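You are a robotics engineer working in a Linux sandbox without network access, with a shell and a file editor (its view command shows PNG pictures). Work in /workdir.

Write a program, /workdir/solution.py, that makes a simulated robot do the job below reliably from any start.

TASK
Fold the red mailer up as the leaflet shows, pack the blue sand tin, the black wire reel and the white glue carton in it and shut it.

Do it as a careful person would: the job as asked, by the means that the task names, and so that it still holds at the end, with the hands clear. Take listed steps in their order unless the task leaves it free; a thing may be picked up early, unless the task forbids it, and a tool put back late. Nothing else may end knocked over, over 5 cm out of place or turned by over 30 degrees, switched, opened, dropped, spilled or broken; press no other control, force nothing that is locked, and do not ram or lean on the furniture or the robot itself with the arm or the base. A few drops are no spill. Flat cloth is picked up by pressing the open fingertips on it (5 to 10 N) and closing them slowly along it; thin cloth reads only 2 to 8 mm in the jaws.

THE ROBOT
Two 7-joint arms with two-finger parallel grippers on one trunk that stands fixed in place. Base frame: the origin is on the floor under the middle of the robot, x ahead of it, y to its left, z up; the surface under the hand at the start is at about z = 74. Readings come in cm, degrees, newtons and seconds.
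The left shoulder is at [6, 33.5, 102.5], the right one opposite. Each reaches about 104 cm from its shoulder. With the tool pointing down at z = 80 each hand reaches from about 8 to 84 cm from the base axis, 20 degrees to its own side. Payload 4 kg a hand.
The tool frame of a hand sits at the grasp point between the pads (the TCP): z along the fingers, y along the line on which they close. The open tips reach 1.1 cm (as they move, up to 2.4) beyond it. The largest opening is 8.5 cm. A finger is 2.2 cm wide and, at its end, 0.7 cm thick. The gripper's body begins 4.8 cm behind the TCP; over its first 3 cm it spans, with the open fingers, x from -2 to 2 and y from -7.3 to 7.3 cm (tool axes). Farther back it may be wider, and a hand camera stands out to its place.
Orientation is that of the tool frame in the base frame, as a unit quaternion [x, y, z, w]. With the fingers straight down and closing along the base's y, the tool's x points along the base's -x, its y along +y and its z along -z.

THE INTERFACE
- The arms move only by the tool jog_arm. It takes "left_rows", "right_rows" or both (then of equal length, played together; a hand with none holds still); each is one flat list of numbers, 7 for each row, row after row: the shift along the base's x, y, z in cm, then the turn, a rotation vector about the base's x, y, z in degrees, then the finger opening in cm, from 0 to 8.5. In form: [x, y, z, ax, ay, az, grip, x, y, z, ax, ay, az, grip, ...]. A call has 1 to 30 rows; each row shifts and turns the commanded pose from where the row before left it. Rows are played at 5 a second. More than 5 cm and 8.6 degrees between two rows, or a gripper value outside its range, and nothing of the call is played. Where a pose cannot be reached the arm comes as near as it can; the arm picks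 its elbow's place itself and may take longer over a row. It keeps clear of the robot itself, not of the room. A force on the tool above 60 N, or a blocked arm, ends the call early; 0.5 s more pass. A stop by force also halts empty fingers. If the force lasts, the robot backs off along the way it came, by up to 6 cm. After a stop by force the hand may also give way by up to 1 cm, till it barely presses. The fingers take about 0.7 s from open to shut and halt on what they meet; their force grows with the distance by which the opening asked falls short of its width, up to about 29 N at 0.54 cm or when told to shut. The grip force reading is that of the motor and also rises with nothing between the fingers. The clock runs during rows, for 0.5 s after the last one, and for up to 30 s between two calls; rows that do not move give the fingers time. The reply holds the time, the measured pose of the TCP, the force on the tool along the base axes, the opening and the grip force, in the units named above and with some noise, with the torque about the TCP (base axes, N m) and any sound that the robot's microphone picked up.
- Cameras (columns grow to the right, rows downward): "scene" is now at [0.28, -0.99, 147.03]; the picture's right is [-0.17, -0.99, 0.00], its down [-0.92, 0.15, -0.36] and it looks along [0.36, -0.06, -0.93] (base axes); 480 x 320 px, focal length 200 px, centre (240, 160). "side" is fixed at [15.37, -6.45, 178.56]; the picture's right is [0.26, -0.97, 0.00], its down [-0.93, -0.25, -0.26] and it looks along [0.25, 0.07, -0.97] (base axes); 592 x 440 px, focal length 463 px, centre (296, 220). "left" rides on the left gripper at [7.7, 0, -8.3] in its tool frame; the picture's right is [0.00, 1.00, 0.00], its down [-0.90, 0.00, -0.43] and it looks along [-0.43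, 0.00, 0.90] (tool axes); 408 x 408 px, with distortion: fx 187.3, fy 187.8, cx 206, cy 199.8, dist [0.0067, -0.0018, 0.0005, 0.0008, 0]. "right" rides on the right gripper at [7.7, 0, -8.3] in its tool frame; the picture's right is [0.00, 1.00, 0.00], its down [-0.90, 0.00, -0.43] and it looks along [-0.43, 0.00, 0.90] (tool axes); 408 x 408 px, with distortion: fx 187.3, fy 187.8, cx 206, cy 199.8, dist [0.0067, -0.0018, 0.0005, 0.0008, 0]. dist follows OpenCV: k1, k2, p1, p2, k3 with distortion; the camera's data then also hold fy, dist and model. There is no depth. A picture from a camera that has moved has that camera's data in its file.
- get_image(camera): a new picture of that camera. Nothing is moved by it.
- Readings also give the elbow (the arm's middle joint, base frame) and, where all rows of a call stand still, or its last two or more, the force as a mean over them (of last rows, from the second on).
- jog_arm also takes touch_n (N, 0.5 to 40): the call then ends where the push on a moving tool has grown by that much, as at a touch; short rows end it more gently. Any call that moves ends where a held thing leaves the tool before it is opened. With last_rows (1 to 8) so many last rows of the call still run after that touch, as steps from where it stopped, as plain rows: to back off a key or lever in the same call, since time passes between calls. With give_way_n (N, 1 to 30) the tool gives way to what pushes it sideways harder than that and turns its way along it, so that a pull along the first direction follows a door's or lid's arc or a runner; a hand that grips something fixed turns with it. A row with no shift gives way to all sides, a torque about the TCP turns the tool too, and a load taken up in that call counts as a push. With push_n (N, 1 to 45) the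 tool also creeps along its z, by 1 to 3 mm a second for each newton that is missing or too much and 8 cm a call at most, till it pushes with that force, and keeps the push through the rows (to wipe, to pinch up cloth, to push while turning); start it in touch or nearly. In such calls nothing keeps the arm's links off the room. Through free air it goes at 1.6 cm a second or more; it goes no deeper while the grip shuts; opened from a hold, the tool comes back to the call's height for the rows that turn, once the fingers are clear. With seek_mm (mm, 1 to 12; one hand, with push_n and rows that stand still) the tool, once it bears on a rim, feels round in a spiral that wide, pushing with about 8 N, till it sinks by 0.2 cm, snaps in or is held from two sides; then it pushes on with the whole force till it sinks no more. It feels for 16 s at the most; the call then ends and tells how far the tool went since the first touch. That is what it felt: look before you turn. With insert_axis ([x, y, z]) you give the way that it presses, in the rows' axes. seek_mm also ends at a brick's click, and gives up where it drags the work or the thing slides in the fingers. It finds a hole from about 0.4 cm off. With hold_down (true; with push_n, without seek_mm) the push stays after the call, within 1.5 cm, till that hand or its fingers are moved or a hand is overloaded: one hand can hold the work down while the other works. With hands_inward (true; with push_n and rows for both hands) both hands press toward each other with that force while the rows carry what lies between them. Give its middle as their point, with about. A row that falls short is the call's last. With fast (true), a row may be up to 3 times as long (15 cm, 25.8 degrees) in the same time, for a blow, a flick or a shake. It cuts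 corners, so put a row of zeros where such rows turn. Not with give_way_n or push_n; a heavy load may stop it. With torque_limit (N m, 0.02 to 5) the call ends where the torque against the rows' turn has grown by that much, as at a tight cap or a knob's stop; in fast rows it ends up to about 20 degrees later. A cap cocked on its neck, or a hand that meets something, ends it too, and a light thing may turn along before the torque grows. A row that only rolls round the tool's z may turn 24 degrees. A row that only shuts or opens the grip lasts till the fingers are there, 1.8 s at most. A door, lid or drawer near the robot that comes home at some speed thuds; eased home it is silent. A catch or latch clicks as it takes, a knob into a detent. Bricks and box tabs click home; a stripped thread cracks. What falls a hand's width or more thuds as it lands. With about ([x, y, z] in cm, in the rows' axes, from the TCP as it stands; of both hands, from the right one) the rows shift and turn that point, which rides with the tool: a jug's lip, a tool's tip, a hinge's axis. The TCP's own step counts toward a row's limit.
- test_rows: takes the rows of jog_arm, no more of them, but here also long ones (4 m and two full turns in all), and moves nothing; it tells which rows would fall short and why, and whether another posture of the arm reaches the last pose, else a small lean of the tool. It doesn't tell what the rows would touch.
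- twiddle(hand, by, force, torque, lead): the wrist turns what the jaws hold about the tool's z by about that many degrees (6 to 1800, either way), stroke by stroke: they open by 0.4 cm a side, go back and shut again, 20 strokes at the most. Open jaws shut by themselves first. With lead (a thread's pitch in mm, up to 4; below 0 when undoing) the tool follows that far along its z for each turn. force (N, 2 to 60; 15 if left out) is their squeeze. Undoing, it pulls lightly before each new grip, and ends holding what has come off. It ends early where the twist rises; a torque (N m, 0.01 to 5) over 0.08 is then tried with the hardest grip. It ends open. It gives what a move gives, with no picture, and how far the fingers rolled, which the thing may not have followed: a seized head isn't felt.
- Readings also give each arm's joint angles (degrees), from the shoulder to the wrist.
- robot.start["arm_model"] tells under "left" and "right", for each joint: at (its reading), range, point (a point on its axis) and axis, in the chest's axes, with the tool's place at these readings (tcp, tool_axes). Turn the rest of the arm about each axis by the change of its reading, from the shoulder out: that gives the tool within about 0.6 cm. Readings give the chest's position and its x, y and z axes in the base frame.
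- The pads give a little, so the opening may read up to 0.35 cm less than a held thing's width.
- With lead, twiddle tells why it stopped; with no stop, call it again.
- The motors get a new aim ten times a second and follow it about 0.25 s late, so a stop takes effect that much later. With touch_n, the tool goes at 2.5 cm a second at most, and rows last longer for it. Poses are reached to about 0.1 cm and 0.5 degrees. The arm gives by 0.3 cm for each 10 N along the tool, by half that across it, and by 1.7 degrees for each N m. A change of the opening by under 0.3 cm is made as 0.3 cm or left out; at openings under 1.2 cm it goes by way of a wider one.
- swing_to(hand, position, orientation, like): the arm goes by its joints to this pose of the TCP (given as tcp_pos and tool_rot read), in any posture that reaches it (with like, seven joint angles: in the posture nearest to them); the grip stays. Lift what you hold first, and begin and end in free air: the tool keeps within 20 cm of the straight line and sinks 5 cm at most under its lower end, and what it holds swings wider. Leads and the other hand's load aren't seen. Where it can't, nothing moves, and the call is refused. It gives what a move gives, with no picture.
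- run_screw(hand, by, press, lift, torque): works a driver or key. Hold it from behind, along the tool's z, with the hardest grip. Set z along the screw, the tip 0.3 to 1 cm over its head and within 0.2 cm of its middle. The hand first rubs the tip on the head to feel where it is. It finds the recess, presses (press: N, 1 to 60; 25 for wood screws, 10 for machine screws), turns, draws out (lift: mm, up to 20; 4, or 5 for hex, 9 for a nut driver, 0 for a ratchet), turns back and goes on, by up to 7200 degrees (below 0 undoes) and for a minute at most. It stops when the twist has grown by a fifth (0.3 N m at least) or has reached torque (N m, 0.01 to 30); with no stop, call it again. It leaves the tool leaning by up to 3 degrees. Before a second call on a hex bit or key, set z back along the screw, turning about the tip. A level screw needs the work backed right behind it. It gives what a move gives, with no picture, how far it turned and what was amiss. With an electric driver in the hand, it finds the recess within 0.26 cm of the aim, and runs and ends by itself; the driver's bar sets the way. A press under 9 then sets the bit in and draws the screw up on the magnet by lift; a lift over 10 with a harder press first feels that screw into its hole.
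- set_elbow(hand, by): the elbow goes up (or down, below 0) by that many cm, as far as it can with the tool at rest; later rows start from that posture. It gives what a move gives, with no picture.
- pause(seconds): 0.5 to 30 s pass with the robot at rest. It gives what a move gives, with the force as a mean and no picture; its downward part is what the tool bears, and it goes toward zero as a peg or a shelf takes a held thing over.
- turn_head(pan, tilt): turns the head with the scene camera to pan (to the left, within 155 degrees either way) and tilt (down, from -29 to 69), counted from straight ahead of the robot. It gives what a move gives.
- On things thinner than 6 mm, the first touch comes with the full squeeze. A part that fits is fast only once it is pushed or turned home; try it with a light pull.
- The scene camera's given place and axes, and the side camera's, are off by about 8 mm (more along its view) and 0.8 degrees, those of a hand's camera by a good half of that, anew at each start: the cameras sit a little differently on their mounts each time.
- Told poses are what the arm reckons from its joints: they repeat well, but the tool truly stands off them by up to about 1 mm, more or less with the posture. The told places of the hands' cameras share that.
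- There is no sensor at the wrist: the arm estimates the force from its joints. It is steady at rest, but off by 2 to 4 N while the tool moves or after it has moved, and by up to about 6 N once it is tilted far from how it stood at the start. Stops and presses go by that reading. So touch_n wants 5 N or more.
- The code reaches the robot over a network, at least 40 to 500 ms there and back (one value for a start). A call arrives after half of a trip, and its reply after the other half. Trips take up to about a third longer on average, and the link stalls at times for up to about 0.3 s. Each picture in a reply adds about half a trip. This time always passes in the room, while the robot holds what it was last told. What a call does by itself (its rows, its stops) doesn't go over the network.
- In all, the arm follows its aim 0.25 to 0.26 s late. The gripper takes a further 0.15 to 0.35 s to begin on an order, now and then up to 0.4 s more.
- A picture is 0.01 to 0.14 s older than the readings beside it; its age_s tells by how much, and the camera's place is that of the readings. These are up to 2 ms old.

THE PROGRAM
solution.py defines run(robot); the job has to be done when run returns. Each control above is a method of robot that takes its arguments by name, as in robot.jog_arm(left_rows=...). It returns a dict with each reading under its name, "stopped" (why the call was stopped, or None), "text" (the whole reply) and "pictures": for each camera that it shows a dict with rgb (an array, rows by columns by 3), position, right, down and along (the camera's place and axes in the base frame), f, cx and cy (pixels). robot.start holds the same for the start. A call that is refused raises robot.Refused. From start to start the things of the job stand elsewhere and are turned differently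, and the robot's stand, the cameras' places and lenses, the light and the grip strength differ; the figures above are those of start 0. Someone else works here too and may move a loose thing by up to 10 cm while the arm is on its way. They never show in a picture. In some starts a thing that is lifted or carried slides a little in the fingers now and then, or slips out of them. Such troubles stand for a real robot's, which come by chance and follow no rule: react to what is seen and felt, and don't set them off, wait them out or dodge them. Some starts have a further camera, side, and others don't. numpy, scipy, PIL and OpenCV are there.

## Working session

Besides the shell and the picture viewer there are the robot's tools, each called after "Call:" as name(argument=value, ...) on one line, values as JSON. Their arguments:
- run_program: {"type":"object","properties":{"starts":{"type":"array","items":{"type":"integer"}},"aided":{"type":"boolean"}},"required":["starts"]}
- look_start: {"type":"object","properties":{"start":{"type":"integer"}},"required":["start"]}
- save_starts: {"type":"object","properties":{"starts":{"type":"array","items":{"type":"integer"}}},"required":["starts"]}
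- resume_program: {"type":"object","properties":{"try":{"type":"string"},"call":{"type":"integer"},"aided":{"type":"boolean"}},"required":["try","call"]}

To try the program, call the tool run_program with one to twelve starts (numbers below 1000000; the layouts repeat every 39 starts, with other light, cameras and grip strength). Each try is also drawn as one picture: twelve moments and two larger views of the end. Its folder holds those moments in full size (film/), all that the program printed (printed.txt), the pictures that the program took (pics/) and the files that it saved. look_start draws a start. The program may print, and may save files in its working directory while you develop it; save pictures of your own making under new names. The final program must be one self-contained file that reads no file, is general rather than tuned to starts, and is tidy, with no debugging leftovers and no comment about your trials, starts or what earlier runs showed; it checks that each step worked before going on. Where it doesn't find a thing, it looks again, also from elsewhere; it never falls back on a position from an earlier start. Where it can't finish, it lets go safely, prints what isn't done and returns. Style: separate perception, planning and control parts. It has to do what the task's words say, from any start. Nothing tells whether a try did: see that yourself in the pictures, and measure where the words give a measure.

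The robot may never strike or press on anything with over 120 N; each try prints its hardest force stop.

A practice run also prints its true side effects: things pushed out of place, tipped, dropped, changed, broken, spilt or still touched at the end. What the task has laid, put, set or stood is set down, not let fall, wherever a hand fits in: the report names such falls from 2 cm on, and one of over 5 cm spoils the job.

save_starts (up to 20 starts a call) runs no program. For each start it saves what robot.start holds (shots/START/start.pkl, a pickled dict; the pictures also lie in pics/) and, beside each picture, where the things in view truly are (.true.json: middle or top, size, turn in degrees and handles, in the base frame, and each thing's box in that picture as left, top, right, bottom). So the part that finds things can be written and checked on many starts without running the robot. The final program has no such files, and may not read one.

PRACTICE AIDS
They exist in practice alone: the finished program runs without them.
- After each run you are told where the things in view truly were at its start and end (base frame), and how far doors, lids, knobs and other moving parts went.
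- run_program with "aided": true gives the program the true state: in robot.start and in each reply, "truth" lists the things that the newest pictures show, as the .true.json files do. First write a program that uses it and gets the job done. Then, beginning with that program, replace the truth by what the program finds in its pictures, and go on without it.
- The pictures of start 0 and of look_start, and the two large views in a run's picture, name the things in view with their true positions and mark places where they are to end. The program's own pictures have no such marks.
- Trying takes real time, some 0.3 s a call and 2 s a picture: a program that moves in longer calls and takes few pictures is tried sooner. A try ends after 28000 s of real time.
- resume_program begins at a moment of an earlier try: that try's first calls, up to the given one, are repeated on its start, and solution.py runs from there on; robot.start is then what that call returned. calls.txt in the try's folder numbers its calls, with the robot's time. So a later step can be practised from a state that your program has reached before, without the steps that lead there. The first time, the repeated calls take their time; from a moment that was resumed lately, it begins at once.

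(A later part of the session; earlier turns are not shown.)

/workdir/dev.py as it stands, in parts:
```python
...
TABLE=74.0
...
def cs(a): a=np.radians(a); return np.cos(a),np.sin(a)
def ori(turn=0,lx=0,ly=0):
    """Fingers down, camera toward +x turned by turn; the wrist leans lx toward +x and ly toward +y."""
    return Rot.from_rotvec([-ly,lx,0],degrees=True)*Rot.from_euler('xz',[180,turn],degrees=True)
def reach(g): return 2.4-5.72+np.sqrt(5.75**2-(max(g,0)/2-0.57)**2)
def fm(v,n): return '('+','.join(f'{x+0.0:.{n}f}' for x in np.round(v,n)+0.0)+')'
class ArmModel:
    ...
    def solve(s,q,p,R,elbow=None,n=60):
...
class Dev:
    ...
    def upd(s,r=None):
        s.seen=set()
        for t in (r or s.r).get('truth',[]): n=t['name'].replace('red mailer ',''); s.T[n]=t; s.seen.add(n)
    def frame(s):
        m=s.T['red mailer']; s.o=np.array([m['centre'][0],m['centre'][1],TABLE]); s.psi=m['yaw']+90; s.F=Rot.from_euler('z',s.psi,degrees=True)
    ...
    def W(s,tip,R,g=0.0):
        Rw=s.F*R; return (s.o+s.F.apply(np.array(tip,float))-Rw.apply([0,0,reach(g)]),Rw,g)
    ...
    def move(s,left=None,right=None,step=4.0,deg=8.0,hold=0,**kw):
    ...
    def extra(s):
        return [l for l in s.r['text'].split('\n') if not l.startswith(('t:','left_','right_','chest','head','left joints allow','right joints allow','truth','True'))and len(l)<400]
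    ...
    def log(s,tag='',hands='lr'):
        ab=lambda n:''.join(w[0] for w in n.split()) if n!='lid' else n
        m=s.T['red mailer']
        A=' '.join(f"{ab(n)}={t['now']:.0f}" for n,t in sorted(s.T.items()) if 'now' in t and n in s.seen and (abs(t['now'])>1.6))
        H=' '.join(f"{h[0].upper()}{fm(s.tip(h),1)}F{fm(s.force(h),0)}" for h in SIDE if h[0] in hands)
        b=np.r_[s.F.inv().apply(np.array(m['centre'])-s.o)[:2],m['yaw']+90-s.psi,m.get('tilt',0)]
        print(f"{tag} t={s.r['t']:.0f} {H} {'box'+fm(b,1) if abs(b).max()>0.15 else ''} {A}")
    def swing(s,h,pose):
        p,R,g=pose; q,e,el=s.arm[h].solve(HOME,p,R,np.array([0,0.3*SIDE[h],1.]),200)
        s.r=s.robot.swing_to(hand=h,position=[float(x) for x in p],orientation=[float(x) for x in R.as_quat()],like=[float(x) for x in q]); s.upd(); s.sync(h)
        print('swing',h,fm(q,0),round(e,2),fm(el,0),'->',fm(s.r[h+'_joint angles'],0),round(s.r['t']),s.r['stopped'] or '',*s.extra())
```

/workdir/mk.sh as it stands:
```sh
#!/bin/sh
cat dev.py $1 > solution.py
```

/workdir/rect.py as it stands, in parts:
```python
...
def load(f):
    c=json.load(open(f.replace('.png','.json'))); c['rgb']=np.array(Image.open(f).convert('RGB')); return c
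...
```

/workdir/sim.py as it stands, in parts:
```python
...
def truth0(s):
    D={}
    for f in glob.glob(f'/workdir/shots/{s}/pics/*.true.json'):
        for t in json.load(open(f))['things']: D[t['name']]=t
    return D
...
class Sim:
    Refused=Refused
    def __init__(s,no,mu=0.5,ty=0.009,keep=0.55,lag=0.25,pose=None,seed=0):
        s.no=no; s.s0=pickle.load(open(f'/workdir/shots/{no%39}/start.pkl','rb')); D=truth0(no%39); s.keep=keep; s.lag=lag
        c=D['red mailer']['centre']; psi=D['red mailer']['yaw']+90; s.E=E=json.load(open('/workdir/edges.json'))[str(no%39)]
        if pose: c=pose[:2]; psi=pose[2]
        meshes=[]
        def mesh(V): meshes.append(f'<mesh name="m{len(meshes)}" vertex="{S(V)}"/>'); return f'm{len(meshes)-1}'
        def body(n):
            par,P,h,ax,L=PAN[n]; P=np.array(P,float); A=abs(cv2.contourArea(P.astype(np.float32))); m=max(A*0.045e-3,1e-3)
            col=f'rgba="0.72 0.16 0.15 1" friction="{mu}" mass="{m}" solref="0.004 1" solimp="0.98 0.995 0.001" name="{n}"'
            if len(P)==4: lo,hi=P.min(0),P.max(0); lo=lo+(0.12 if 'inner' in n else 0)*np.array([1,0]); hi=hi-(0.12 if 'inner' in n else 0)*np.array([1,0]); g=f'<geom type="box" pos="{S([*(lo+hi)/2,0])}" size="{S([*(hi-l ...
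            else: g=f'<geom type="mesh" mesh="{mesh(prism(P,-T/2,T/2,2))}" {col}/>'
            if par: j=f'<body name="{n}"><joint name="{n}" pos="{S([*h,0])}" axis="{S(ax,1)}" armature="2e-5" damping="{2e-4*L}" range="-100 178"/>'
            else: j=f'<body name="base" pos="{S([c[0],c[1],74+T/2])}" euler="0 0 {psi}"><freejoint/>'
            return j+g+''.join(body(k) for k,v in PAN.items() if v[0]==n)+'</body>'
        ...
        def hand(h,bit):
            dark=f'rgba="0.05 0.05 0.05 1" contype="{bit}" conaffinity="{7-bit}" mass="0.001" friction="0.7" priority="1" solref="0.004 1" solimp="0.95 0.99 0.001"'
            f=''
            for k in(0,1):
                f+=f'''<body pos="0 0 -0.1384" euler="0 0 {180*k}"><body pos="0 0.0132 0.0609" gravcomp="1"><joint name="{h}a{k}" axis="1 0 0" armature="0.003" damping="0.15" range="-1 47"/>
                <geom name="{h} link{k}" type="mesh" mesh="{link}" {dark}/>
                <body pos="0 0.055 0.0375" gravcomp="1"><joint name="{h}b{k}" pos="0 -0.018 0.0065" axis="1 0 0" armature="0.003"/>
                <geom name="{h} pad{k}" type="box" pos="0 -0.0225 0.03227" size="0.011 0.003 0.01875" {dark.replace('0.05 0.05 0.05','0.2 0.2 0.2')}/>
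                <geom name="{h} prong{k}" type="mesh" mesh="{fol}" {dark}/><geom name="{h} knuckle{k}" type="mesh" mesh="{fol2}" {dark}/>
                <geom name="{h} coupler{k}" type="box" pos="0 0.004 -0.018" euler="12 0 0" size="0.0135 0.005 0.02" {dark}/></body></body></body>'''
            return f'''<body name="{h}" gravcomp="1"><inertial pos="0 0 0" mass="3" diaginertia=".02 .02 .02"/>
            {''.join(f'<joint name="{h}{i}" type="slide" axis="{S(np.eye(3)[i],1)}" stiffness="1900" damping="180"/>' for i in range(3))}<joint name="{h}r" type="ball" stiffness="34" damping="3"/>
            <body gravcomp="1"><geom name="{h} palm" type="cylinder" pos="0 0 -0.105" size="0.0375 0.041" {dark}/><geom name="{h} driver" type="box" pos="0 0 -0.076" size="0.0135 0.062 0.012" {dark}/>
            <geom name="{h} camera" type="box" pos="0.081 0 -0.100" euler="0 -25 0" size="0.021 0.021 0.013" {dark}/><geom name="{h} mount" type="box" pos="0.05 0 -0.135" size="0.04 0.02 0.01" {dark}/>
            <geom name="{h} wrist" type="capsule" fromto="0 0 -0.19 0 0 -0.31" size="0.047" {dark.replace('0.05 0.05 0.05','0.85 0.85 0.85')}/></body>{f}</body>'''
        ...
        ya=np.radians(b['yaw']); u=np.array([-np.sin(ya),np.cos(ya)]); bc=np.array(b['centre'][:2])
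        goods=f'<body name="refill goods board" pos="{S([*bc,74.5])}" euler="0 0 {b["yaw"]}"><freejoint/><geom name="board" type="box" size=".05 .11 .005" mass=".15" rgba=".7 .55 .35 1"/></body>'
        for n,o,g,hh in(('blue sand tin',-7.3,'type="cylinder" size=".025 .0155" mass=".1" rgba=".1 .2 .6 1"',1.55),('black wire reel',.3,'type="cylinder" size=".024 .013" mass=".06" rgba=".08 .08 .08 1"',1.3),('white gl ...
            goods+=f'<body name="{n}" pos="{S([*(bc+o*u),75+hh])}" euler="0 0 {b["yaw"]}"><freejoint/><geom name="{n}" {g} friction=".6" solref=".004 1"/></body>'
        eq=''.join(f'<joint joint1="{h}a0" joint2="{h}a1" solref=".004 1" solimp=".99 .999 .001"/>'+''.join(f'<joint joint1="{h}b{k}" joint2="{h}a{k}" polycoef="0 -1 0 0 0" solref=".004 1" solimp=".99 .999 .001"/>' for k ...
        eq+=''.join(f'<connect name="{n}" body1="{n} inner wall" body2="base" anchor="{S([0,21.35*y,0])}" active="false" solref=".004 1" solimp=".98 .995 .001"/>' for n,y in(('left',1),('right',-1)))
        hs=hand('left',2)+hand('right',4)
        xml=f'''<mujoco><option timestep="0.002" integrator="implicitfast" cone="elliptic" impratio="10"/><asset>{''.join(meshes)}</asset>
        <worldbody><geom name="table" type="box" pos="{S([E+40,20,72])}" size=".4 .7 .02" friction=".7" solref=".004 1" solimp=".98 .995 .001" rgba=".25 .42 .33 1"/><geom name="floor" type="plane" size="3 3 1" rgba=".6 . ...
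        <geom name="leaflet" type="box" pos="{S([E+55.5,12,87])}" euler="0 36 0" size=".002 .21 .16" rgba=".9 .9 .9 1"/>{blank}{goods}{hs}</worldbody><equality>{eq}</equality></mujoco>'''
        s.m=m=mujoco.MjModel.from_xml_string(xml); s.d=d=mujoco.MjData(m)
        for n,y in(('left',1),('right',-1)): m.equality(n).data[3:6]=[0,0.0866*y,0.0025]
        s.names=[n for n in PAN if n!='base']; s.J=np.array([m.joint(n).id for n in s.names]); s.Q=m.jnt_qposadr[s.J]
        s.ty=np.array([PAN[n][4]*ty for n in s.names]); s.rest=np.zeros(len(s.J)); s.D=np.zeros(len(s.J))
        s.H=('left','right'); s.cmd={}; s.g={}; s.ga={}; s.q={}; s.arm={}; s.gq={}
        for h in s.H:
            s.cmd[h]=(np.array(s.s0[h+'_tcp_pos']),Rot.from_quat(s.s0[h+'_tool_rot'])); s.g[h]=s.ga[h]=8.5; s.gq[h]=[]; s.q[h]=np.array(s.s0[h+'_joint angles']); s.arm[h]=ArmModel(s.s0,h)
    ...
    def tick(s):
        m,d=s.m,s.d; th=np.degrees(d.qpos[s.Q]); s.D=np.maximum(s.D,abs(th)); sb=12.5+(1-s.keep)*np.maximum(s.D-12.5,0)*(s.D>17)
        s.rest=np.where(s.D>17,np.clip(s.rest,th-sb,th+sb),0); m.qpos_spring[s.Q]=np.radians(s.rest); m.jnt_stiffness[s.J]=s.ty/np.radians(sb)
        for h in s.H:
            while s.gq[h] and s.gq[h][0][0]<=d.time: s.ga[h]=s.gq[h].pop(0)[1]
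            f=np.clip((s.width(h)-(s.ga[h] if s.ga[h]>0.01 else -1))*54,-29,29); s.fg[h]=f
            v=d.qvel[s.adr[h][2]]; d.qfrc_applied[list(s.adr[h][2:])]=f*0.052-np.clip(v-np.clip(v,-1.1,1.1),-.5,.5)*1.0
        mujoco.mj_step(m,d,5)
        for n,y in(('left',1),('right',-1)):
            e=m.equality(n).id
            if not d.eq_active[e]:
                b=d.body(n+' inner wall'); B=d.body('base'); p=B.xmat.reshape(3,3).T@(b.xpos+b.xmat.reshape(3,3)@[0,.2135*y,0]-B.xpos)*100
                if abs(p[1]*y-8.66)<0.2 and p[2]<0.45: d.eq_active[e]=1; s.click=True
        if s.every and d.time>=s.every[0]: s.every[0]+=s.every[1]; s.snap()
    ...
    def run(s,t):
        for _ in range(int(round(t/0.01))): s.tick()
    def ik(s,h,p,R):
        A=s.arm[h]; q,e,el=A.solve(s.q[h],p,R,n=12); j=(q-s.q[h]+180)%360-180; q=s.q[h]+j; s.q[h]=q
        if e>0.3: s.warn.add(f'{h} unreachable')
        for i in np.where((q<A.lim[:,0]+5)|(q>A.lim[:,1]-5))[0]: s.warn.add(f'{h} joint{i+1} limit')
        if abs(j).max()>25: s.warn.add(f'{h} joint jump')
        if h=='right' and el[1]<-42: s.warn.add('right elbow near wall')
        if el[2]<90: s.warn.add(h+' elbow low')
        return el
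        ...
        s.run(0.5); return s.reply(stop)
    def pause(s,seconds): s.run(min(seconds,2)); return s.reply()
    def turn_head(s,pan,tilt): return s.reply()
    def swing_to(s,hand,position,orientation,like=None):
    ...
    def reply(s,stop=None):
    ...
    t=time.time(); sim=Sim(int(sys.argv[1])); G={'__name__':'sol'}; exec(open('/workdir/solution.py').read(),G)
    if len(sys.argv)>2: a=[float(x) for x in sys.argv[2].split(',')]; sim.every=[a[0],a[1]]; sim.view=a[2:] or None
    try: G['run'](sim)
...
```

```bash
cd /workdir
cat runs/015_start30/printed.txt | cut -c1-200; sed -n '/^def run/,$p' runs/015_start30/solution.py | tail -32
```

```text
OFF right 1.13 0.5
touch t=7 L(-0.08,23.23,0.00) F(0,-2,2) R(0.01,4.94,0.33) F(-7,-4,18) box(0.0,0.0,0.1),-85,0 
in t=9 L(-0.09,21.88,0.01) F(3,10,3) R(0.02,4.94,0.33) F(-6,-4,18) box(0.0,0.0,0.1),-85,0 
lift t=10 L(-0.13,21.37,2.37) F(0,9,1) R(0.02,4.93,0.33) F(-7,-4,18) box(0.0,0.0,0.1),-85,0 lwt=12 liw=12
lift t=11 L(-0.13,19.77,4.46) F(1,7,6) R(0.02,4.93,0.33) F(-6,-4,18) box(0.0,0.0,0.1),-85,0 lwt=12 liw=39
rel t=12 L(-0.10,23.25,0.10) F(1,-2,1) R(0.03,4.94,0.33) F(-6,-4,18) box(0.0,0.0,0.1),-85,0 liw=14
OFF right 1.1 0.5
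90 t=17 L(-0.15,15.85,7.23) F(-1,1,-1) R(0.00,-1.10,0.30) F(-7,-4,21) box(0.0,0.0,0.1),-85,0 low=23 lwt=14 liw=60
130 t=18 L(-0.08,11.55,8.14) F(0,0,2) R(0.01,-1.10,0.30) F(-6,-4,21) box(0.0,0.0,0.1),-85,0 low=46 lwt=14 liw=71
180 t=19 L(-0.08,7.35,5.95) F(2,1,2) R(0.01,-1.09,0.30) F(-6,-4,21) box(0.0,0.0,0.1),-85,0 low=71 lwt=13 liw=104
214 t=20 L(-0.17,7.01,3.43) F(0,-1,-1) R(0.01,-1.08,0.30) F(-6,-3,21) box(0.0,0.0,0.1),-85,0 low=44 lwt=6 liw=132
244 t=21 L(-0.10,8.79,1.65) F(0,-3,0) R(0.01,-1.08,0.29) F(-7,-4,22) box(0.0,0.0,0.1),-85,0 low=31 liw=65
rel t=23 L(-0.10,16.03,7.62) F(0,-3,0) R(0.02,-1.07,0.30) F(-6,-4,21) box(0.0,0.0,0.1),-85,0 low=23 lwt=-1 liw=51
        RR=ori(0,-8,-10)
        d.move(right=[P(90),P(60),P(40)]); d.log(' rel')
        for B in (110,130,145,160,175,190):
            d.move(right=[P(a) for a in range(50,B+1,5)]); d.log(f'up {B}')
            d.move(right=[P(a) for a in range(B,39,-10)],step=1); d.log(f'  rel')
        d.r=robot.pause(seconds=15); d.upd(); d.log('15s')
        d.pic('right')
    else:
        RH=ori(0,0,-25); RP=ori(0,0,0); X=0
        d.move(right=W([X,5,15],RH),left=W([X,23.2,15],RP))
        d.move(right=W([X,5,1],RH),left=W([X,23.2,1],RP))
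        d.move(right=W([X,5,-0.8],RH),left=W([X,23.2,-0.05],RP),step=0.4); d.log('touch')
        A=lambda a,pre,h:W([X,15.5+5.85*cs(a)[0]+0.72-pre,-h+5.85*cs(a)[1]],RP)
        d.move(left=A(0,0.7,0.05),step=0.5); d.log('in')
        d.move(left=[A(a,0.7,0.05) for a in (8,16,24)]); d.log('lift')
        d.move(left=[A(a,0.7,0.05) for a in (32,40,48)]); d.log('lift')
        d.move(left=[W([X,23.2,4],RP),W([X,23.2,0.1],RP)]); d.log('rel')
        d.move(right=[W([X,5,2],RH),W([X,-1,2],RH)]); d.frame()
        d.move(right=W([X,-1,-0.8],RH),step=0.5)
        def C(t1,t23,r=4.5):
            p=np.array([9.32,0.15]); 
            for L,a in ((5.8,t1),(0.68,t1+t23/2),(r,t1+t23)): p=p+L*np.array(cs(a))
            c,s=cs(t1+t23); p=p+0.15*np.array([s,-c])
            if t1+t23<90: p=p+(5.55-r)*np.array([c,s])-[0,5.55-r]
            return W([X,p[0]+0.72*np.clip(s*3,-1,1)-0.3*s,max(p[1],0.1)],RP)
        d.move(left=[C(0,12),C(3,25),C(8,40),C(14,55),C(20,70)]); d.log('90')
        d.move(left=[C(30,80),C(40,90)]); d.log('130')
        d.move(left=[C(50,100),C(55,112),C(60,120)]); d.log('180')
        d.move(left=[C(62,135),C(64,150)]); d.log('214')
        d.move(left=[C(64,165),C(64,180)]); d.log('244'); d.pic('left')
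        d.move(left=[C(64,165),C(64,150),C(60,120),C(50,100),C(40,80),C(25,60)]); d.log('rel'); d.pic('left')
    d.save()
```

```bash
cd /workdir; python3 - <<'EOF'
s=open('sim.py').read()
s=s.replace("""sb=12.5+(1-s.keep)*np.maximum(s.D-12.5,0)*(s.D>17)
        s.rest=np.where(s.D>17,np.clip(s.rest,th-sb,th+sb),0); m.qpos_spring""","""sb=np.maximum(13,8+s.keep*s.D)
        s.rest=np.clip(s.rest,th-sb,th+sb); s.rest+=(np.clip(s.rest,th-0.85*sb,th+0.85*sb)-s.rest)*0.01/3.5*(s.D>17); m.qpos_spring""")
s=s.replace("mu=0.5,ty=0.009,keep=0.55","mu=0.4,ty=0.0105,keep=0.495")
s=s.replace('''damping="{2e-4*L}" range''','''damping="{2e-4*L}" frictionloss="{0.115*ty*L}" solreffriction="0.004 1" solimpfriction="0.999 0.9999 0.001" range''')
s=s.replace('stiffness="1900" damping="180"','stiffness="1500" damping="160"')
s=s.replace('''size=".4 .7 .02" friction=".7"''','''size=".4 .7 .02" friction="{mu}"''')
s=s.replace("def pause(s,seconds): s.run(min(seconds,2)); return s.reply()","""def pause(s,seconds): s.run(min(seconds,6)); return s.reply()
    def preset(s,A,latched=()):
        for i,n in enumerate(s.names):
            for k,(a,D) in A.items():
                if n==k or n.endswith(' '+k): s.d.qpos[s.Q[i]]=np.radians(a); s.rest[i]=a if len(str(k)) else a; s.D[i]=D
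        for n in latched: s.d.eq_active[s.m.equality(n).id]=1
        mujoco.mj_forward(s.m,s.d)""")
open('sim.py','w').write(s)
EOF
python3 sim.py 38 | cut -c1-150
```

```text
swing left (-11,22,-41,91,15,72,-39) 0.0 (21,36,142) -> (-11,22,-41,91,15,72,-39) 0 
swing right (19,43,-18,50,12,88,-26) 0.0 (33,-24,133) -> (19,43,-18,50,12,88,-26) 1 
touch t=6 L(-13.6,2.5,0.0)F(0,0,1) R(-1.1,2.5,0.7)F(3,0,40)  
in t=8 L(-12.4,2.5,0.1)F(-27,0,0) R(-1.2,2.5,0.7)F(11,0,40)  
lift t=10 L(-10.8,2.5,4.0)F(-12,0,6) R(-1.4,2.5,0.7)F(8,0,40) box(0.2,0.0,0.0,0.0) fw=44
rel t=11  box(0.2,0.0,0.0,0.0) fw=15
90 t=16 L(-6.8,2.5,4.6)F(-4,0,1) R(2.6,-3.5,0.6)F(1,0,18) box(0.2,0.0,-1.0,0.0) fw=88
up 120 0s t=18 L(-4.6,2.5,4.3)F(-4,0,2) box(0.3,0.1,-1.0,0.0) fw=115
  rel t=20  box(0.3,0.1,-1.0,0.0) fw=59
up 120 0s t=23 L(-4.6,2.5,4.4)F(-3,-1,4) box(0.3,0.1,-1.0,0.0) fw=115
  rel t=26  box(0.3,0.1,-1.0,0.0) fw=61
up 120 t=29 L(-4.6,2.5,4.4)F(-3,-1,3) box(0.3,0.1,-1.0,0.0) fw=115
up 120 25s t=35 L(-4.6,2.5,4.3)F(-3,0,2) box(0.3,0.1,-1.0,0.0) fw=115
  rel t=37  box(0.3,0.1,-1.0,0.0) fw=66
up 135 0s t=41 L(-3.5,2.5,3.7)F(-2,-1,4) box(0.3,0.1,-1.0,0.0) fw=130
  rel t=44  box(0.3,0.1,-1.0,0.0) fw=70
up 135 t=47 L(-3.5,2.5,3.7)F(-2,-1,4) box(0.3,0.1,-1.0,0.0) fw=130
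up 135 25s t=53 L(-3.6,2.5,3.6)F(-3,0,3) box(0.3,0.1,-1.0,0.0) fw=130
  rel t=56  box(0.3,0.1,-1.0,0.0) fw=76
back -6.5 t=60 L(-5.2,2.5,3.0)F(1,0,0) box(0.4,0.1,-1.0,0.0) fw=67
  rel t=61  box(0.4,0.1,-1.0,0.0) fw=67
back -7.5 t=63 L(-6.1,2.5,3.0)F(2,0,0) box(0.3,0.1,-1.0,0.0) fw=53
  rel t=64  box(0.3,0.1,-1.0,0.0) fw=59
back -9 t=66 L(-7.6,2.5,3.1)F(2,0,1) box(0.3,0.1,-1.0,0.0) fw=38
  rel t=67  box(0.3,0.1,-1.0,0.0) fw=59
up 100 0s t=72 L(-6.0,2.5,4.8)F(-2,0,1) box(0.3,0.1,-1.0,0.0) fw=96
  rel t=74  box(0.3,0.1,-1.0,0.0) fw=76
up 135 0s t=77 L(-3.5,2.5,3.7)F(-2,-1,4) box(0.4,0.1,-1.0,0.0) fw=130
  rel t=80  box(0.4,0.1,-1.0,0.0) fw=76
real 9 sim 81 fmax 42
```

```bash
cd /workdir; cat > lay.py <<'EOF'
import json,numpy as np,pickle
from sim import truth0
E=json.load(open('edges.json'))
for s in range(39):
    D=truth0(s); m=D['red mailer']; b=D.get('refill goods board'); l=D.get('mailer leaflet')
    st=pickle.load(open(f'shots/{s}/start.pkl','rb'))
    o=f"{s:2d} E={E[str(s)]:.0f} box({m['centre'][0]:.0f},{m['centre'][1]:.0f},{m['yaw']+90:.0f})"
    if b:
        a=np.radians(b['yaw']); ym=b['centre'][1]+5*abs(np.sin(a))+11*abs(np.cos(a)); o+=f" board({b['centre'][0]:.0f},{b['centre'][1]:.0f},{b['yaw']:.0f}) ymax={ym:.0f}"
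    if l: o+=f" leaf({l['centre'][0]:.0f},{l['centre'][1]:.0f},{l.get('yaw')})"
    print(o,'side' if 'side' in st['pictures'] else '',np.round(st['chest position']).astype(int))
EOF
python3 lay.py
```

```text
 0 E=20 box(34,18,22) board(34,-25,176) ymax=-14 leaf(76,20,-92.0) side [  0   0 102]
 1 E=38 box(50,18,18) board(54,-22,-174) ymax=-10 side [  0   0 102]
 2 E=50 box(63,14,4) side [  0   0 102]
 3 E=29 box(43,3,-8) board(44,-28,-63) ymax=-19 side [  0   0 102]
 4 E=30 box(42,12,-33) board(43,-25,-144) ymax=-13 side [  0   0 102]
 5 E=49 box(60,14,13) board(66,-23,93) ymax=-18 side [  0   0 102]
 6 E=42 box(52,14,-9) board(63,-25,170) ymax=-13 side [  0   0 102]
 7 E=39 box(50,17,-15) side [  0   0 102]
 8 E=20 box(30,5,0) leaf(76,11,-90.0) side [  0   0 102]
 9 E=26 box(36,6,-11) leaf(81,8,-89.0) side [  0   0 102]
10 E=24 box(39,12,20) board(38,-17,64) ymax=-8 side [  0   0 102]
11 E=20 box(34,13,18) board(39,-17,-88) ymax=-12 leaf(75,13,-91.0) side [  0   0 102]
12 E=29 box(45,14,17) board(41,-22,152) ymax=-10 side [  0   0 102]
13 E=19 box(32,16,-2) board(33,-20,178) ymax=-9 leaf(76,13,-91.0) side [  0   0 102]
14 E=28 box(44,16,4) board(42,-21,173) ymax=-10 side [  0   0 102]
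15 E=40 box(53,12,20) board(49,-23,-174) ymax=-11 side [  0   0 102]
16 E=24 box(40,1,23) side [  0   0 102]
17 E=38 box(52,8,-30) side [  0   0 102]
18 E=29 box(43,19,-5) board(45,-26,100) ymax=-19 side [  0   0 102]
19 E=24 box(39,13,-35) board(43,-26,140) ymax=-15 side [  0   0 102]
20 E=26 box(40,8,-5) board(44,-32,-14) ymax=-20 side [  0   0 102]
21 E=29 box(45,12,19) board(44,-20,98) ymax=-13 side [  0   0 102]
22 E=20 box(33,15,6) board(37,-15,-67) ymax=-6 leaf(75,10,-90.0) side [  0   0 102]
23 E=29 box(45,16,11) side [  0   0 102]
24 E=40 box(53,14,-24) board(49,-22,-178) ymax=-11 side [  0   0 102]
25 E=30 box(45,18,20) board(40,-24,-158) ymax=-12 side [  0   0 102]
26 E=19 box(35,17,5) board(34,-16,94) ymax=-11 leaf(75,14,-90.0) side [  0   0 102]
27 E=28 box(44,11,-34) board(53,-22,-179) ymax=-11 side [  0   0 102]
28 E=50 box(62,15,-14) board(64,-22,144) ymax=-11 side [  0   0 102]
29 E=19 box(34,10,-16) leaf(76,11,-87.0) side [  0   0 102]
30 E=28 box(40,4,5) board(48,-25,-96) ymax=-19 side [  0   0 102]
31 E=20 box(33,9,-4) board(35,-20,78) ymax=-13 leaf(76,14,-91.0) side [  0   0 102]
32 E=40 box(49,17,-8) board(63,-22,-13) ymax=-10 side [  0   0 102]
33 E=24 box(36,19,-22) board(41,-21,176) ymax=-10 leaf(80,14,-90.0) side [  0   0 102]
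34 E=51 box(63,10,-26) board(67,-25,8) ymax=-14 side [  0   0 102]
35 E=19 box(32,10,-33) board(37,-20,77) ymax=-12 side [  0   0 102]
36 E=25 box(35,-1,20) board(44,-30,88) ymax=-25 side [  0   0 102]
37 E=20 box(34,11,29) board(35,-19,-93) ymax=-14 side [  0   0 102]
38 E=40 box(55,11,6) board(54,-24,-40) ymax=-13 side [  0   0 102]
```

```bash
cd /workdir
python3 - <<'EOF'
import pickle
s=pickle.load(open('/workdir/shots/0/start.pkl','rb'))
print(s['arm_model']['left']['range'],s['arm_model']['right']['range'])
EOF
cat > p1.py <<'EOF'
HAND={1:'left',-1:'right'}
def corner(R,n,g=0):
    """Offset from the middle of the tips to the tip corner that leads along n."""
    x,y,z=R.as_matrix().T; return 1.1*np.clip(x@n*6,-1,1)*x+(0.6+g/2)*np.clip(y@n*6,-1,1)*y
class Side:
    """Mirror helper: by and turns are given for the left hand."""
    def __init__(m,d,s): m.d=d; m.s=s; m.a=HAND[s]; m.b=HAND[-s]
    def P(m,tip,turn=0,lx=0,ly=0,g=0,n=None,sign=1):
        s=m.s*sign; R=ori(turn,lx,ly); t=np.array(tip,float)
        if n is not None: t=t-corner(R,np.array(n,float),g)
        return m.d.W(t*[1,s,1],ori(turn*s,lx,ly*s),g)
    def Q(m,*a,**k): return m.P(*a,sign=-1,**k)
    def go(m,a=None,b=None,**k): return m.d.move(**{m.a:a,m.b:b},**k)
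DOWN=(0,0,-1)
def front(d,s):
    m=Side(d,s); P,Q=m.P,m.Q; Y=-2.5
    H=lambda x,z:Q([x,-Y,z],0,10,40,n=DOWN)
    m.go(P([-13.6,Y,10]),H(2,10)); m.go(P([-13.6,Y,0.8]),H(2,0.8)); m.go(P([-13.6,Y,-0.1]),H(2,-1.6),step=0.6); d.log('touch')
    A=lambda a,pre,h,y=Y:P([-5.65-(5.77-pre)*cs(a)[0]-1.1,y,-h+(5.8-pre*(h<0.5))*cs(a)[1]])
    m.go([A(0,0.3,0.1),A(0,2.0,-0.1)],[H(2,-1.6),H(1.4,-1.6)],step=0.5); d.log('in')
    m.go([A(a,p,0.0) for a,p in ((6,2.0),(13,2.0),(21,1.8),(30,1.5),(40,1.2),(50,1.0),(56,0.9))]); d.log('lift')
    m.go([P([-13,Y,4.5]),P([-13.4,5,0.2])],H(2.4,-1.6)); d.log('rel',''); d.frame()
    def F(a,r=4.7,push=0.2):
        c,n=cs(a); v=np.array([n,0,c]); return P(np.array([-5.65-r*c,5,0.14+r*n])+(push-0.14)*v,n=v)
    m.go([A(12,0.7,1.05,5)]+[A(a,0.8,1.3,5) for a in range(22,93,10)]+[F(a) for a in range(100,165,10)]+[F(165,push=1.0)]); d.pause(4); d.log('press')
    m.go([F(a) for a in range(160,89,-10)]+[P([-9.5,5,4.7]),P([-9.5,5,12])]); m.go(None,Q([2,4,12],0,10,40)); d.log('front','')
def grip_front(d,s):
    m=Side(d,s); d.frame(); G=lambda z,g,x=-5.65:m.P([x,3,z],-90,g=g)
    m.go([G(12,5),G(3.5,5)]); m.go(G(2.2,0),hold=4); d.log('grip'); return G
def carry(d,s,x,y,psi):
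    m=Side(d,s); o0,p0=d.o.copy(),d.psi; K=[]
    for f in np.linspace(0,1,9)[1:]:
        d.o=o0+f*(np.array([x,y,TABLE])-o0); d.psi=p0+f*(psi-p0); d.F=Rot.from_euler('z',d.psi,degrees=True); K.append(m.P([-5.65,3,2.25],-90))
    m.go(K,step=2,deg=4); d.log('carried')
def break_back(d,s):
    m=Side(d,s); P,Q=m.P,m.Q; H=lambda z:Q([9.8,5,z],0,0,35,n=DOWN)
    m.go(None,[H(12),H(0.8),H(-0.9)]); d.log('hold')
    U=lambda a:P([5.65-11.3*cs(a)[0],3,2.2+11.3*cs(a)[1]],-90,lx=a*0.25)
    U=lambda a:P(np.array([5.65-11.3*cs(a)[0],3,0.14+11.3*cs(a)[1]])+2.06*np.array([cs(a*0.25)[1],0,cs(a*0.25)[0]]),-90,lx=a*0.25)
    m.go([U(a) for a in range(10,71,10)]); d.pause(3); d.log('up')
    m.go(None,[H(1),Q([9.8,18,8],0,0,35),Q([8,24,14],0,0,35)]); m.go([U(a) for a in range(60,-1,-10)]); d.log('down')
    m.go(P([-5.65,3,3.5],-90,g=4),hold=2); m.go(P([-5.65,5,13],-90,g=4)); d.log('free')
def back(d,s):
    m=Side(d,s); P,Q=m.P,m.Q; d.frame()
    H=lambda z:Q([-2,6,z],-90,0,40,n=DOWN)
    def S(a,r=12.4,y=10.8,ly=55,push=0):
        c,n=cs(a); v=np.array([-n,0,c]); return P(np.array([5.65+r*c,y,0.14+r*n])+(push-0.14)*v,-90,-8,ly,n=v)
    m.go([P([0,22,14],-90,-8,30),P([17,20,8],-90,-8,55),P([17.5,17,1.8],-90,-8,55)],[Q([-2,20,14],-90,0,40),H(10),H(0.8),H(-1.3)]); d.log('ready')
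    m.go([P([17.5,10.8,1.8],-90,-8,55)]+[S(a) for a in range(20,116,8)]); d.pause(3); d.log('115')
    m.go([S(a) for a in range(110,49,-10)]); d.log('rel')
    H2=lambda z:Q([-1,13,z],-90,0,55,n=DOWN)
    m.go(None,[H(2),H2(2.5),H2(0.8),H2(-1.4)]); d.frame()
    m.go([S(a) for a in range(60,131,10)]+[S(133,9,8,42),S(135,6.5,6,30),S(137,4.7,4.5,22)]); d.log('slid')
    m.go([S(a,4.7,4.5,22) for a in (145,155)]+[S(165,4.7,4.5,22,push=1.0)]); d.pause(4); d.log('press')
    m.go([S(a,4.7,4.5,22) for a in (155,145,135)]+[S(130,6.5,6,30),S(125,9,8,42)]+[S(a) for a in range(120,69,-10)]+[P([11,20,14],-90,-8,45)]); 
    m.go(P([-2,24,16],-90,0,30),Q([-2,20,16],-90,0,30)); d.log('back','')
def run(robot):
    d=Dev(robot); d.frame(); W=d.W
    s=1 if np.hypot(*(d.o[:2]+d.F.apply([-13,0,0])[:2]-[6,33.5]))>33 else -1
    m=Side(d,s)
    d.swing(m.a,m.P([-8,10,25])); d.swing(m.b,m.Q([3,18,25]))
    front(d,s); grip_front(d,s); carry(d,s,min(d.o[0],max(52,d.o[0]-3)),13,0); break_back(d,s); back(d,1)
EOF
./mk.sh p1.py; python3 sim.py 38 | cut -c1-220
```

```text
[[-175.0, 175.0], [-126.0, 126.0], [-175.0, 175.0], [2.0, 145.0], [-175.0, 175.0], [-117.0, 117.0], [-175.0, 175.0]] [[-175.0, 175.0], [-126.0, 126.0], [-175.0, 175.0], [2.0, 145.0], [-175.0, 175.0], [-117.0, 117.0], [-175.0, 175.0]]
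swing left (-11,22,-41,91,15,72,-39) 0.0 (21,36,142) -> (-11,22,-41,91,15,72,-39) 0 
swing right (19,43,-18,50,12,88,-26) 0.0 (33,-24,133) -> (19,43,-18,50,12,88,-26) 1 
touch t=5 L(-13.6,-2.5,0.0)F(0,0,1) R(1.0,-2.1,0.7)F(0,0,25)  
in t=7 L(-12.0,-2.5,0.1)F(-22,0,0) R(1.2,-2.1,0.7)F(12,0,25) box(0.5,0.0,0.0,0.0) 
lift t=10 L(-10.1,-2.5,4.4)F(-9,0,5) R(0.9,-2.1,0.7)F(7,0,25) box(0.6,0.0,0.0,0.0) fw=48
rel t=11  box(0.6,0.0,0.0,0.0) fw=16
press t=19 L(-2.3,5.0,1.6)F(-5,0,15) R(1.0,-2.1,0.7)F(3,0,25) box(0.2,0.0,-1.0,0.0) fw=163 lfe=-80 rfe=-80
front t=23  box(0.2,0.0,-1.0,0.0) fw=92 lfe=-39 rfe=-39
grip t=29 L(-5.6,3.0,2.3)F(0,0,1) R(1.9,-3.9,12.0)F(0,0,0)  fw=90 lfe=-39 rfe=-39
carried t=31 L(-5.6,3.0,2.3)F(0,0,0) R(5.2,-6.0,12.0)F(0,0,0)  fw=90 lfe=-39 rfe=-39
hold t=33 L(-5.6,3.0,2.3)F(0,0,0) R(9.8,-4.5,0.5)F(0,0,16)  fw=90 lfe=-39 rfe=-39
up t=38 L(2.2,3.0,12.7)F(-2,0,0) R(9.8,-4.5,0.5)F(0,0,16) box(3.6,0.0,0.0,68.0) bw=68 fw=40 lfe=-39 rfe=-39
  >> WARN: right elbow near wall
down t=42 L(-5.6,3.0,2.3)F(1,0,2) R(8.0,-24.0,14.0)F(0,0,0)  bw=29 fw=90 lfe=-39 rfe=-39
free t=45 L(-5.7,5.0,13.0)F(0,0,0) R(8.0,-24.0,14.0)F(0,0,0)  bw=29 fw=86 lfe=-39 rfe=-39
  >> WARN: right elbow near wall
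ready t=49 L(17.5,17.0,1.8)F(0,0,0) R(-2.0,-5.2,1.0)F(0,0,23)  bw=29 fw=86 lfe=-38 rfe=-38
  >> touch: left prong~left lid wing, right driver~right lid wing
115 t=56 L(2.6,10.3,13.0)F(2,1,1) R(-2.1,-5.1,1.0)F(-1,0,23) box(-0.3,0.0,2.0,0.0) bw=96 fw=86 lfe=-38 llw=14 lid=9 rfe=-38 rlw=-6
  >> touch: left prong~left lid wing, right driver~right lid wing
rel t=58 L(14.4,11.5,8.7)F(0,0,0) R(-2.1,-5.1,1.0)F(-1,0,23) box(-0.3,0.0,2.0,0.0) bw=53 fw=86 lfe=-38 llw=2 rfe=-38
  >> touch: left prong~left lid wing WARN: right elbow near wall
  >> touch: left prong~left lid wing, left knuckle~left lid wing
slid t=63 L(3.0,3.6,4.2)F(1,1,3) R(-1.1,-12.3,1.2)F(0,0,25)  bw=132 fw=86 lfe=-38 lid=2 rfe=-38
press t=68 L(1.8,3.5,2.2)F(5,0,17) R(-1.1,-12.3,1.2)F(0,0,25)  bw=161 fw=82 lbe=-78 lfe=-38 lid=-12 rbe=-78 rfe=-38
  >> touch: left driver~left lid wing, left knuckle~left lid wing, left prong~left lid wing
  >> WARN: right elbow near wall
back t=74   bw=90 fw=82 lbe=-40 lfe=-38 rbe=-40 rfe=-38
real 9 sim 74 fmax 40
```

```bash
cd /workdir; python3 - <<'EOF'
s=open('dev.py').read()
s=s.replace("return Rot.from_rotvec([-ly,lx,0],degrees=True)*Rot.from_euler('xz',[180,turn],degrees=True)","return Rot.from_euler('yx',[lx,-ly],degrees=True)*Rot.from_euler('xz',[180,turn],degrees=True)")
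s=s.replace("""    def swing(s,h,pose):""","""    def elbow(s,h):
        s.r=s.robot.set_elbow(hand=h,by=20.); s.upd(); print('elbow',h,fm(s.r[h+'_elbow'],0),fm(s.r[h+'_joint angles'],0),round(s.r['t']),*s.extra())
    def swing(s,h,pose):""")
open('dev.py','w').write(s)
s=open('sim.py').read()
s=s.replace("""    def turn_head(""","""    def set_elbow(s,hand,by):
        q,e,el=s.arm[hand].solve(s.q[hand],*s.cmd[hand],np.array([0,0,1.]),100); s.q[hand]=q; s.run(.3); return s.reply()
    def turn_head(""")
s=s.replace("s.warn.add('right elbow near wall')","s.warn.add(f'right elbow {el[1]//2*2:.0f}')")
s=s.replace("""    if len(sys.argv)>2: a=""","""    if 'PRESET' in G: sim=Sim(int(sys.argv[1]),**G.get('SIMKW',{})); sim.preset(*G['PRESET']); sim.run(.5); sim.start=dict(sim.start,**{k:v for k,v in sim.reply().items() if k=='truth'})
    if len(sys.argv)>2: a=""")
open('sim.py','w').write(s)
p=open('p1.py').read()
p=p[:p.index('def run(robot)')]
p=p.replace("H=lambda z:Q([-2,6,z],-90,0,40,n=DOWN)","H=lambda z:Q([-2.5,6.5,z],-90,-5,40,n=DOWN)").replace("range(20,116,8)]); d.pause(3)","range(20,109,8)]); d.pause(3)").replace("range(110,49,-10)]); d.log('rel')","range(100,49,-10)]); d.log('rel')")
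p+='''
def hold_base(m,y=3):
    H=lambda z,turn=90:m.Q([-1.5,y,z],turn,-5,12,n=DOWN)
    m.d.frame(); m.go(None,[m.Q([-6,18,16],0,-10,12),m.Q([-3,14,14],90,-5,12),H(12),H(0.8),H(-1.3)])
def park(m):
    m.go(None,[m.Q([-1.5,3,12],90,-5,12),m.Q([-3,16,14],90,-5,12),m.Q([-6,18,16],0,-10,12),m.Q([-3,22,16],-90,0,30)])
def ears(d,s):
    m=Side(d,s); P=m.P
    for f in (1,-1):
        lx=-8 if f>0 else 0
        def E(e,r=4.3):
            c,n=cs(e); v=np.array([-f*c,-n,0]); R=ori(-90,lx,55)
            return P(np.array([f*(5.65-r*n),9+r*c,1.6])-0.14*v-corner(R,v)*[1,1,0],-90,lx,55)
        m.go([P([f*13,22,10],-90,lx,55),P([f*13,12.6,1.6],-90,lx,55)]+[E(e) for e in range(0,146,12)]); d.pause(4); d.log('ear',m.a[0])
        m.go([E(e) for e in range(132,59,-12)]+[P([0,19,5],-90,lx,55),P([0,22,10],-90,lx,55)]); d.log('  rel','')
def side(d,s):
    m=Side(d,s); P=m.P; d.frame(); X=-1
    m.go([P([-3,24,14],-45,0,20),P([X,23.2,8]),P([X,23.2,0.8])]); m.go(P([X,23.2,-0.1]),step=0.6)
    A=lambda a,pre,h=0:P([X,15.7+(5.65-pre)*cs(a)[0]+0.6,-h+(5.65-pre*0.5)*cs(a)[1]])
    m.go([A(0,0.2,0.1),A(0,1.2,-0.05)],step=0.5); d.log('in')
    m.go([A(a,p) for a,p in ((8,1.2),(16,1.2),(25,1.1),(35,0.9),(45,0.7),(55,0.5))]); d.log('lift')
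    m.go([P([X,23,4.5]),P([X,23.2,0.2])]); d.log('rel','')
    def C(h1,b,r,lx,ly,g=0):
        p=np.array([9.33,0.14])+5.8*np.array(cs(h1))+0.67*np.array(cs(h1+min(b/2,90)))+r*np.array(cs(h1+b))
        c,n=cs(h1+b); v=np.array([0,-n,c]); R=ori(0,lx,ly); y=R.apply([0,1,0]); y*=-np.sign(y[1])
        return P(np.array([X,*p])-0.14*v-corner(R,v)-y*g/2,0,lx,ly,g)
    m.go([P([X,21.0,0.3]),P([X,20.6,1.8]),P([X,19.8,3.4])]+[C(h,22,4.2,-h*0.3,h*0.3) for h in range(25,76,10)]); d.log('outer')
    m.go(C(86,26,3.9,-25,22,4),hold=3); d.log('open')
    m.go([C(91,b,3.7,-25,22,4) for b in range(35,96,10)],step=1); d.log('over')
    def G(g,z,ly,y=9.47):
        R=ori(0,-25,ly); v=R.apply([0,1,0]); v*=np.sign(v[1]); return P(np.array([X,y,z])-v*g/2,0,-25,ly,g)
    m.go([G(4,4.2,15),G(3.6,3.3,8),G(3.2,2.6,3)],step=0.5); d.log('down')
    m.go([G(g,2.2,0) for g in (2.8,2.4,2.0,1.6,1.2)],step=0.12); d.log('close')
    p,R,g=G(0.85,2.2,0); m.go((p,R,0),hold=5); d.log('pinch'); d.pause(3)
    m.go((p,R,2.5),hold=3); d.log('open')
    m.go([P([X,9,10],0,-25,0,2.5),P([-4,22,16],0,-10,15),P([-3,22,16],-90,0,30)]); d.log('side','')
'''
open('p1.py','w').write(p)
EOF
cat > t1.py <<'EOF'
PRESET=({'front wall':(87,162),'back wall':(87,162),'front ear':(-40,79),'back ear':(-40,79)},)
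SIMKW=dict(pose=(55,14,0))
def run(robot):
    d=Dev(robot); d.frame()
    for s in (1,-1): m=Side(d,s); d.swing(m.a,m.P([-3,22,16],-90,0,30))
    for s in (-1,1):
        m=Side(d,s); hold_base(m); ears(d,s); side(d,s); park(m)
EOF
cat dev.py p1.py t1.py > solution.py; python3 sim.py 38 | cut -c1-220
```

```text
swing left (-38,38,-24,89,-15,66,115) 0.0 (26,49,136) -> (-38,38,-24,89,-15,66,115) 1 
swing right (-7,35,-27,96,-20,46,89) 0.0 (29,-37,137) -> (-7,35,-27,96,-20,46,89) 1 
  >> touch: right prong~right back ear WARN: right elbow -46, right elbow -50, right elbow -48, right elbow -44
ear t=18 R(2.4,-6.2,1.6)F(-1,-1,0)  bw=91 fw=87 lbe=-40 lfe=-40 rbe=142 rfe=-40
  >> WARN: right elbow -52, right elbow -46, right elbow -54, right elbow -48, right elbow -50
  rel t=21   bw=91 fw=87 lbe=-40 lfe=-40 rbe=81 rfe=-40
  >> WARN: right elbow -52, right elbow -54, right elbow -46, right elbow -48, right elbow -58, right elbow -50, right elbow -56, right elbow -44
ear t=30 R(-2.4,-6.3,1.6)F(1,-1,0)  bw=91 fw=91 lbe=-40 lfe=-40 rbe=80 rfe=141
  >> WARN: right elbow -52, right elbow -46, right elbow -48, right elbow -50, right elbow -44
  rel t=33   bw=91 fw=91 lbe=-40 lfe=-40 rbe=80 rfe=80
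  >> WARN: right elbow -46, right elbow -50, right elbow -44
in t=40 L(-1.2,2.1,0.5)F(0,2,23) R(-1.0,-21.5,0.0)F(0,-12,0) box(0.0,0.2,0.0,0.0) bw=90 fw=90 lbe=-40 lfe=-40 rbe=80 rfe=80
lift t=42 L(-1.2,2.1,0.5)F(0,2,23) R(-1.0,-19.6,4.6)F(0,-5,2) box(0.0,0.2,0.0,0.0) bw=90 fw=90 lbe=-40 lfe=-40 rbe=80 rfe=80 riw=33 rwt=15
rel t=43  box(0.0,0.2,0.0,0.0) bw=90 fw=90 lbe=-40 lfe=-40 rbe=80 rfe=80 riw=8
outer t=46 L(-1.2,2.0,0.5)F(0,1,23) R(0.0,-11.3,10.8)F(-1,-1,0) box(0.0,0.2,0.0,0.0) bw=86 fw=86 lbe=-40 lfe=-40 rbe=86 rfe=86 riw=25 row=66 rwt=11
open t=47 L(-1.2,2.0,0.5)F(0,1,23) R(0.0,-11.0,9.7)F(0,-1,1) box(0.0,0.2,0.0,0.0) bw=86 fw=86 lbe=-40 lfe=-40 rbe=88 rfe=88 riw=21 row=83 rwt=8
over t=50 L(-1.2,2.0,0.5)F(0,1,23) R(0.0,-7.1,7.4)F(0,-9,20) box(0.0,0.3,0.0,0.0) bw=86 fw=86 lbe=-40 lfe=-40 rbe=92 rfe=92 riw=26 row=91 rwt=45
down t=52 L(-1.2,2.0,0.5)F(0,1,23) R(-1.0,-7.8,2.9)F(0,2,3) box(0.0,0.3,0.0,0.0) bw=87 fw=87 lbe=-40 lfe=-40 rbe=89 rfe=89 riw=73 row=88 rwt=76
close t=55 L(-1.2,2.0,0.5)F(0,0,23) R(-1.0,-8.7,2.2)F(0,3,0) box(0.0,0.3,0.0,0.0) bw=88 fw=88 lbe=-40 lfe=-40 rbe=89 rfe=89 riw=100 row=89 rwt=77
  >> sound: a click
pinch t=57 L(-1.2,1.9,0.5)F(0,0,23) R(-1.0,-8.8,2.2)F(0,3,0) box(0.0,0.2,0.0,0.0) bw=89 fw=89 lbe=-40 lfe=-40 rbe=90 rfe=89 riw=92 row=90 rwt=88
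open t=62 L(-1.2,1.9,0.5)F(0,0,23) R(-1.0,-9.0,2.2)F(0,0,0) box(0.0,0.2,0.0,0.0) bw=89 fw=89 lbe=-40 lfe=-40 rbe=89 rfe=89 riw=91 row=89 rwt=89
side t=66  box(0.0,0.2,0.0,0.0) bw=89 fw=89 lbe=-40 lfe=-40 rbe=89 rfe=89 riw=91 row=89 rwt=89
  >> touch: left prong~left back ear
ear t=91 L(2.4,6.2,1.6)F(-1,1,0)  bw=91 fw=89 lbe=142 lfe=-40 rbe=89 rfe=89 riw=90 row=89 rwt=90
  rel t=94   bw=91 fw=89 lbe=81 lfe=-40 rbe=89 rfe=89 riw=90 row=89 rwt=90
ear t=103 L(-2.4,6.3,1.6)F(1,1,0)  bw=90 fw=90 lbe=80 lfe=141 rbe=89 rfe=89 riw=90 row=89 rwt=90
  rel t=106   bw=90 fw=90 lbe=80 lfe=80 rbe=89 rfe=89 riw=90 row=89 rwt=90
in t=113 L(-1.0,21.5,0.0)F(0,12,0) R(-1.2,-2.1,0.5)F(0,-2,23) box(0.0,-0.2,0.0,0.0) bw=90 fw=90 lbe=80 lfe=80 rbe=89 rfe=89 riw=90 row=89 rwt=90
lift t=115 L(-1.0,19.6,4.6)F(0,5,2) R(-1.2,-2.1,0.5)F(0,-2,23) box(0.0,-0.2,0.0,0.0) bw=90 fw=90 lbe=80 lfe=80 liw=33 lwt=15 rbe=89 rfe=89 riw=90 row=89 rwt=90
rel t=116  box(0.0,-0.2,0.0,0.0) bw=90 fw=90 lbe=80 lfe=80 liw=7 rbe=89 rfe=89 riw=90 row=89 rwt=90
outer t=118 L(0.0,11.3,10.8)F(-1,1,0) R(-1.2,-2.0,0.5)F(0,-1,23) box(0.0,-0.3,0.0,0.0) bw=89 fw=89 lbe=88 lfe=87 liw=25 low=66 lwt=11 rbe=89 rfe=89 riw=90 row=89 rwt=90
open t=120 L(0.0,11.0,9.7)F(0,1,1) R(-1.2,-2.0,0.5)F(0,-1,23) box(0.0,-0.3,0.0,0.0) bw=89 fw=89 lbe=89 lfe=89 liw=20 low=84 lwt=8 rbe=89 rfe=89 riw=90 row=89 rwt=90
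over t=122 L(0.0,7.1,7.4)F(0,9,20) R(-1.2,-2.0,0.5)F(0,-1,23) box(0.0,-0.3,0.0,0.0) bw=89 fw=89 lbe=90 lfe=90 liw=24 low=91 lwt=46 rbe=89 rfe=89 riw=90 row=89 rwt=90
down t=125 L(-1.0,7.8,2.9)F(0,-1,3) R(-1.2,-2.0,0.5)F(0,-1,23) box(0.0,-0.3,0.0,0.0) bw=89 fw=89 lbe=89 lfe=89 liw=57 low=89 lwt=92 rbe=89 rfe=89 riw=90 row=89 rwt=90
close t=128 L(-1.0,8.7,2.2)F(0,-3,0) R(-1.2,-1.9,0.5)F(0,0,23) box(0.0,-0.3,0.0,0.0) bw=90 fw=90 lbe=89 lfe=89 liw=84 low=89 lwt=93 rbe=89 rfe=89 riw=90 row=89 rwt=90
  >> sound: a click
pinch t=130 L(-1.0,8.8,2.2)F(0,-3,0) R(-1.2,-1.9,0.5)F(0,0,23) box(0.0,-0.2,0.0,0.0) bw=90 fw=90 lbe=89 lfe=89 liw=89 low=89 lwt=91 rbe=89 rfe=89 riw=90 row=89 rwt=90
open t=134 L(-1.0,9.0,2.2)F(0,0,0) R(-1.2,-1.9,0.5)F(0,0,23) box(0.0,-0.2,0.0,0.0) bw=90 fw=90 lbe=89 lfe=89 liw=89 low=89 lwt=91 rbe=89 rfe=89 riw=90 row=89 rwt=90
  >> WARN: left joint jump, left joint7 limit
side t=138  box(0.0,-0.2,0.0,0.0) bw=90 fw=90 lbe=89 lfe=89 liw=89 low=89 lwt=91 rbe=89 rfe=89 riw=90 row=89 rwt=90
real 11 sim 146 fmax 34
```

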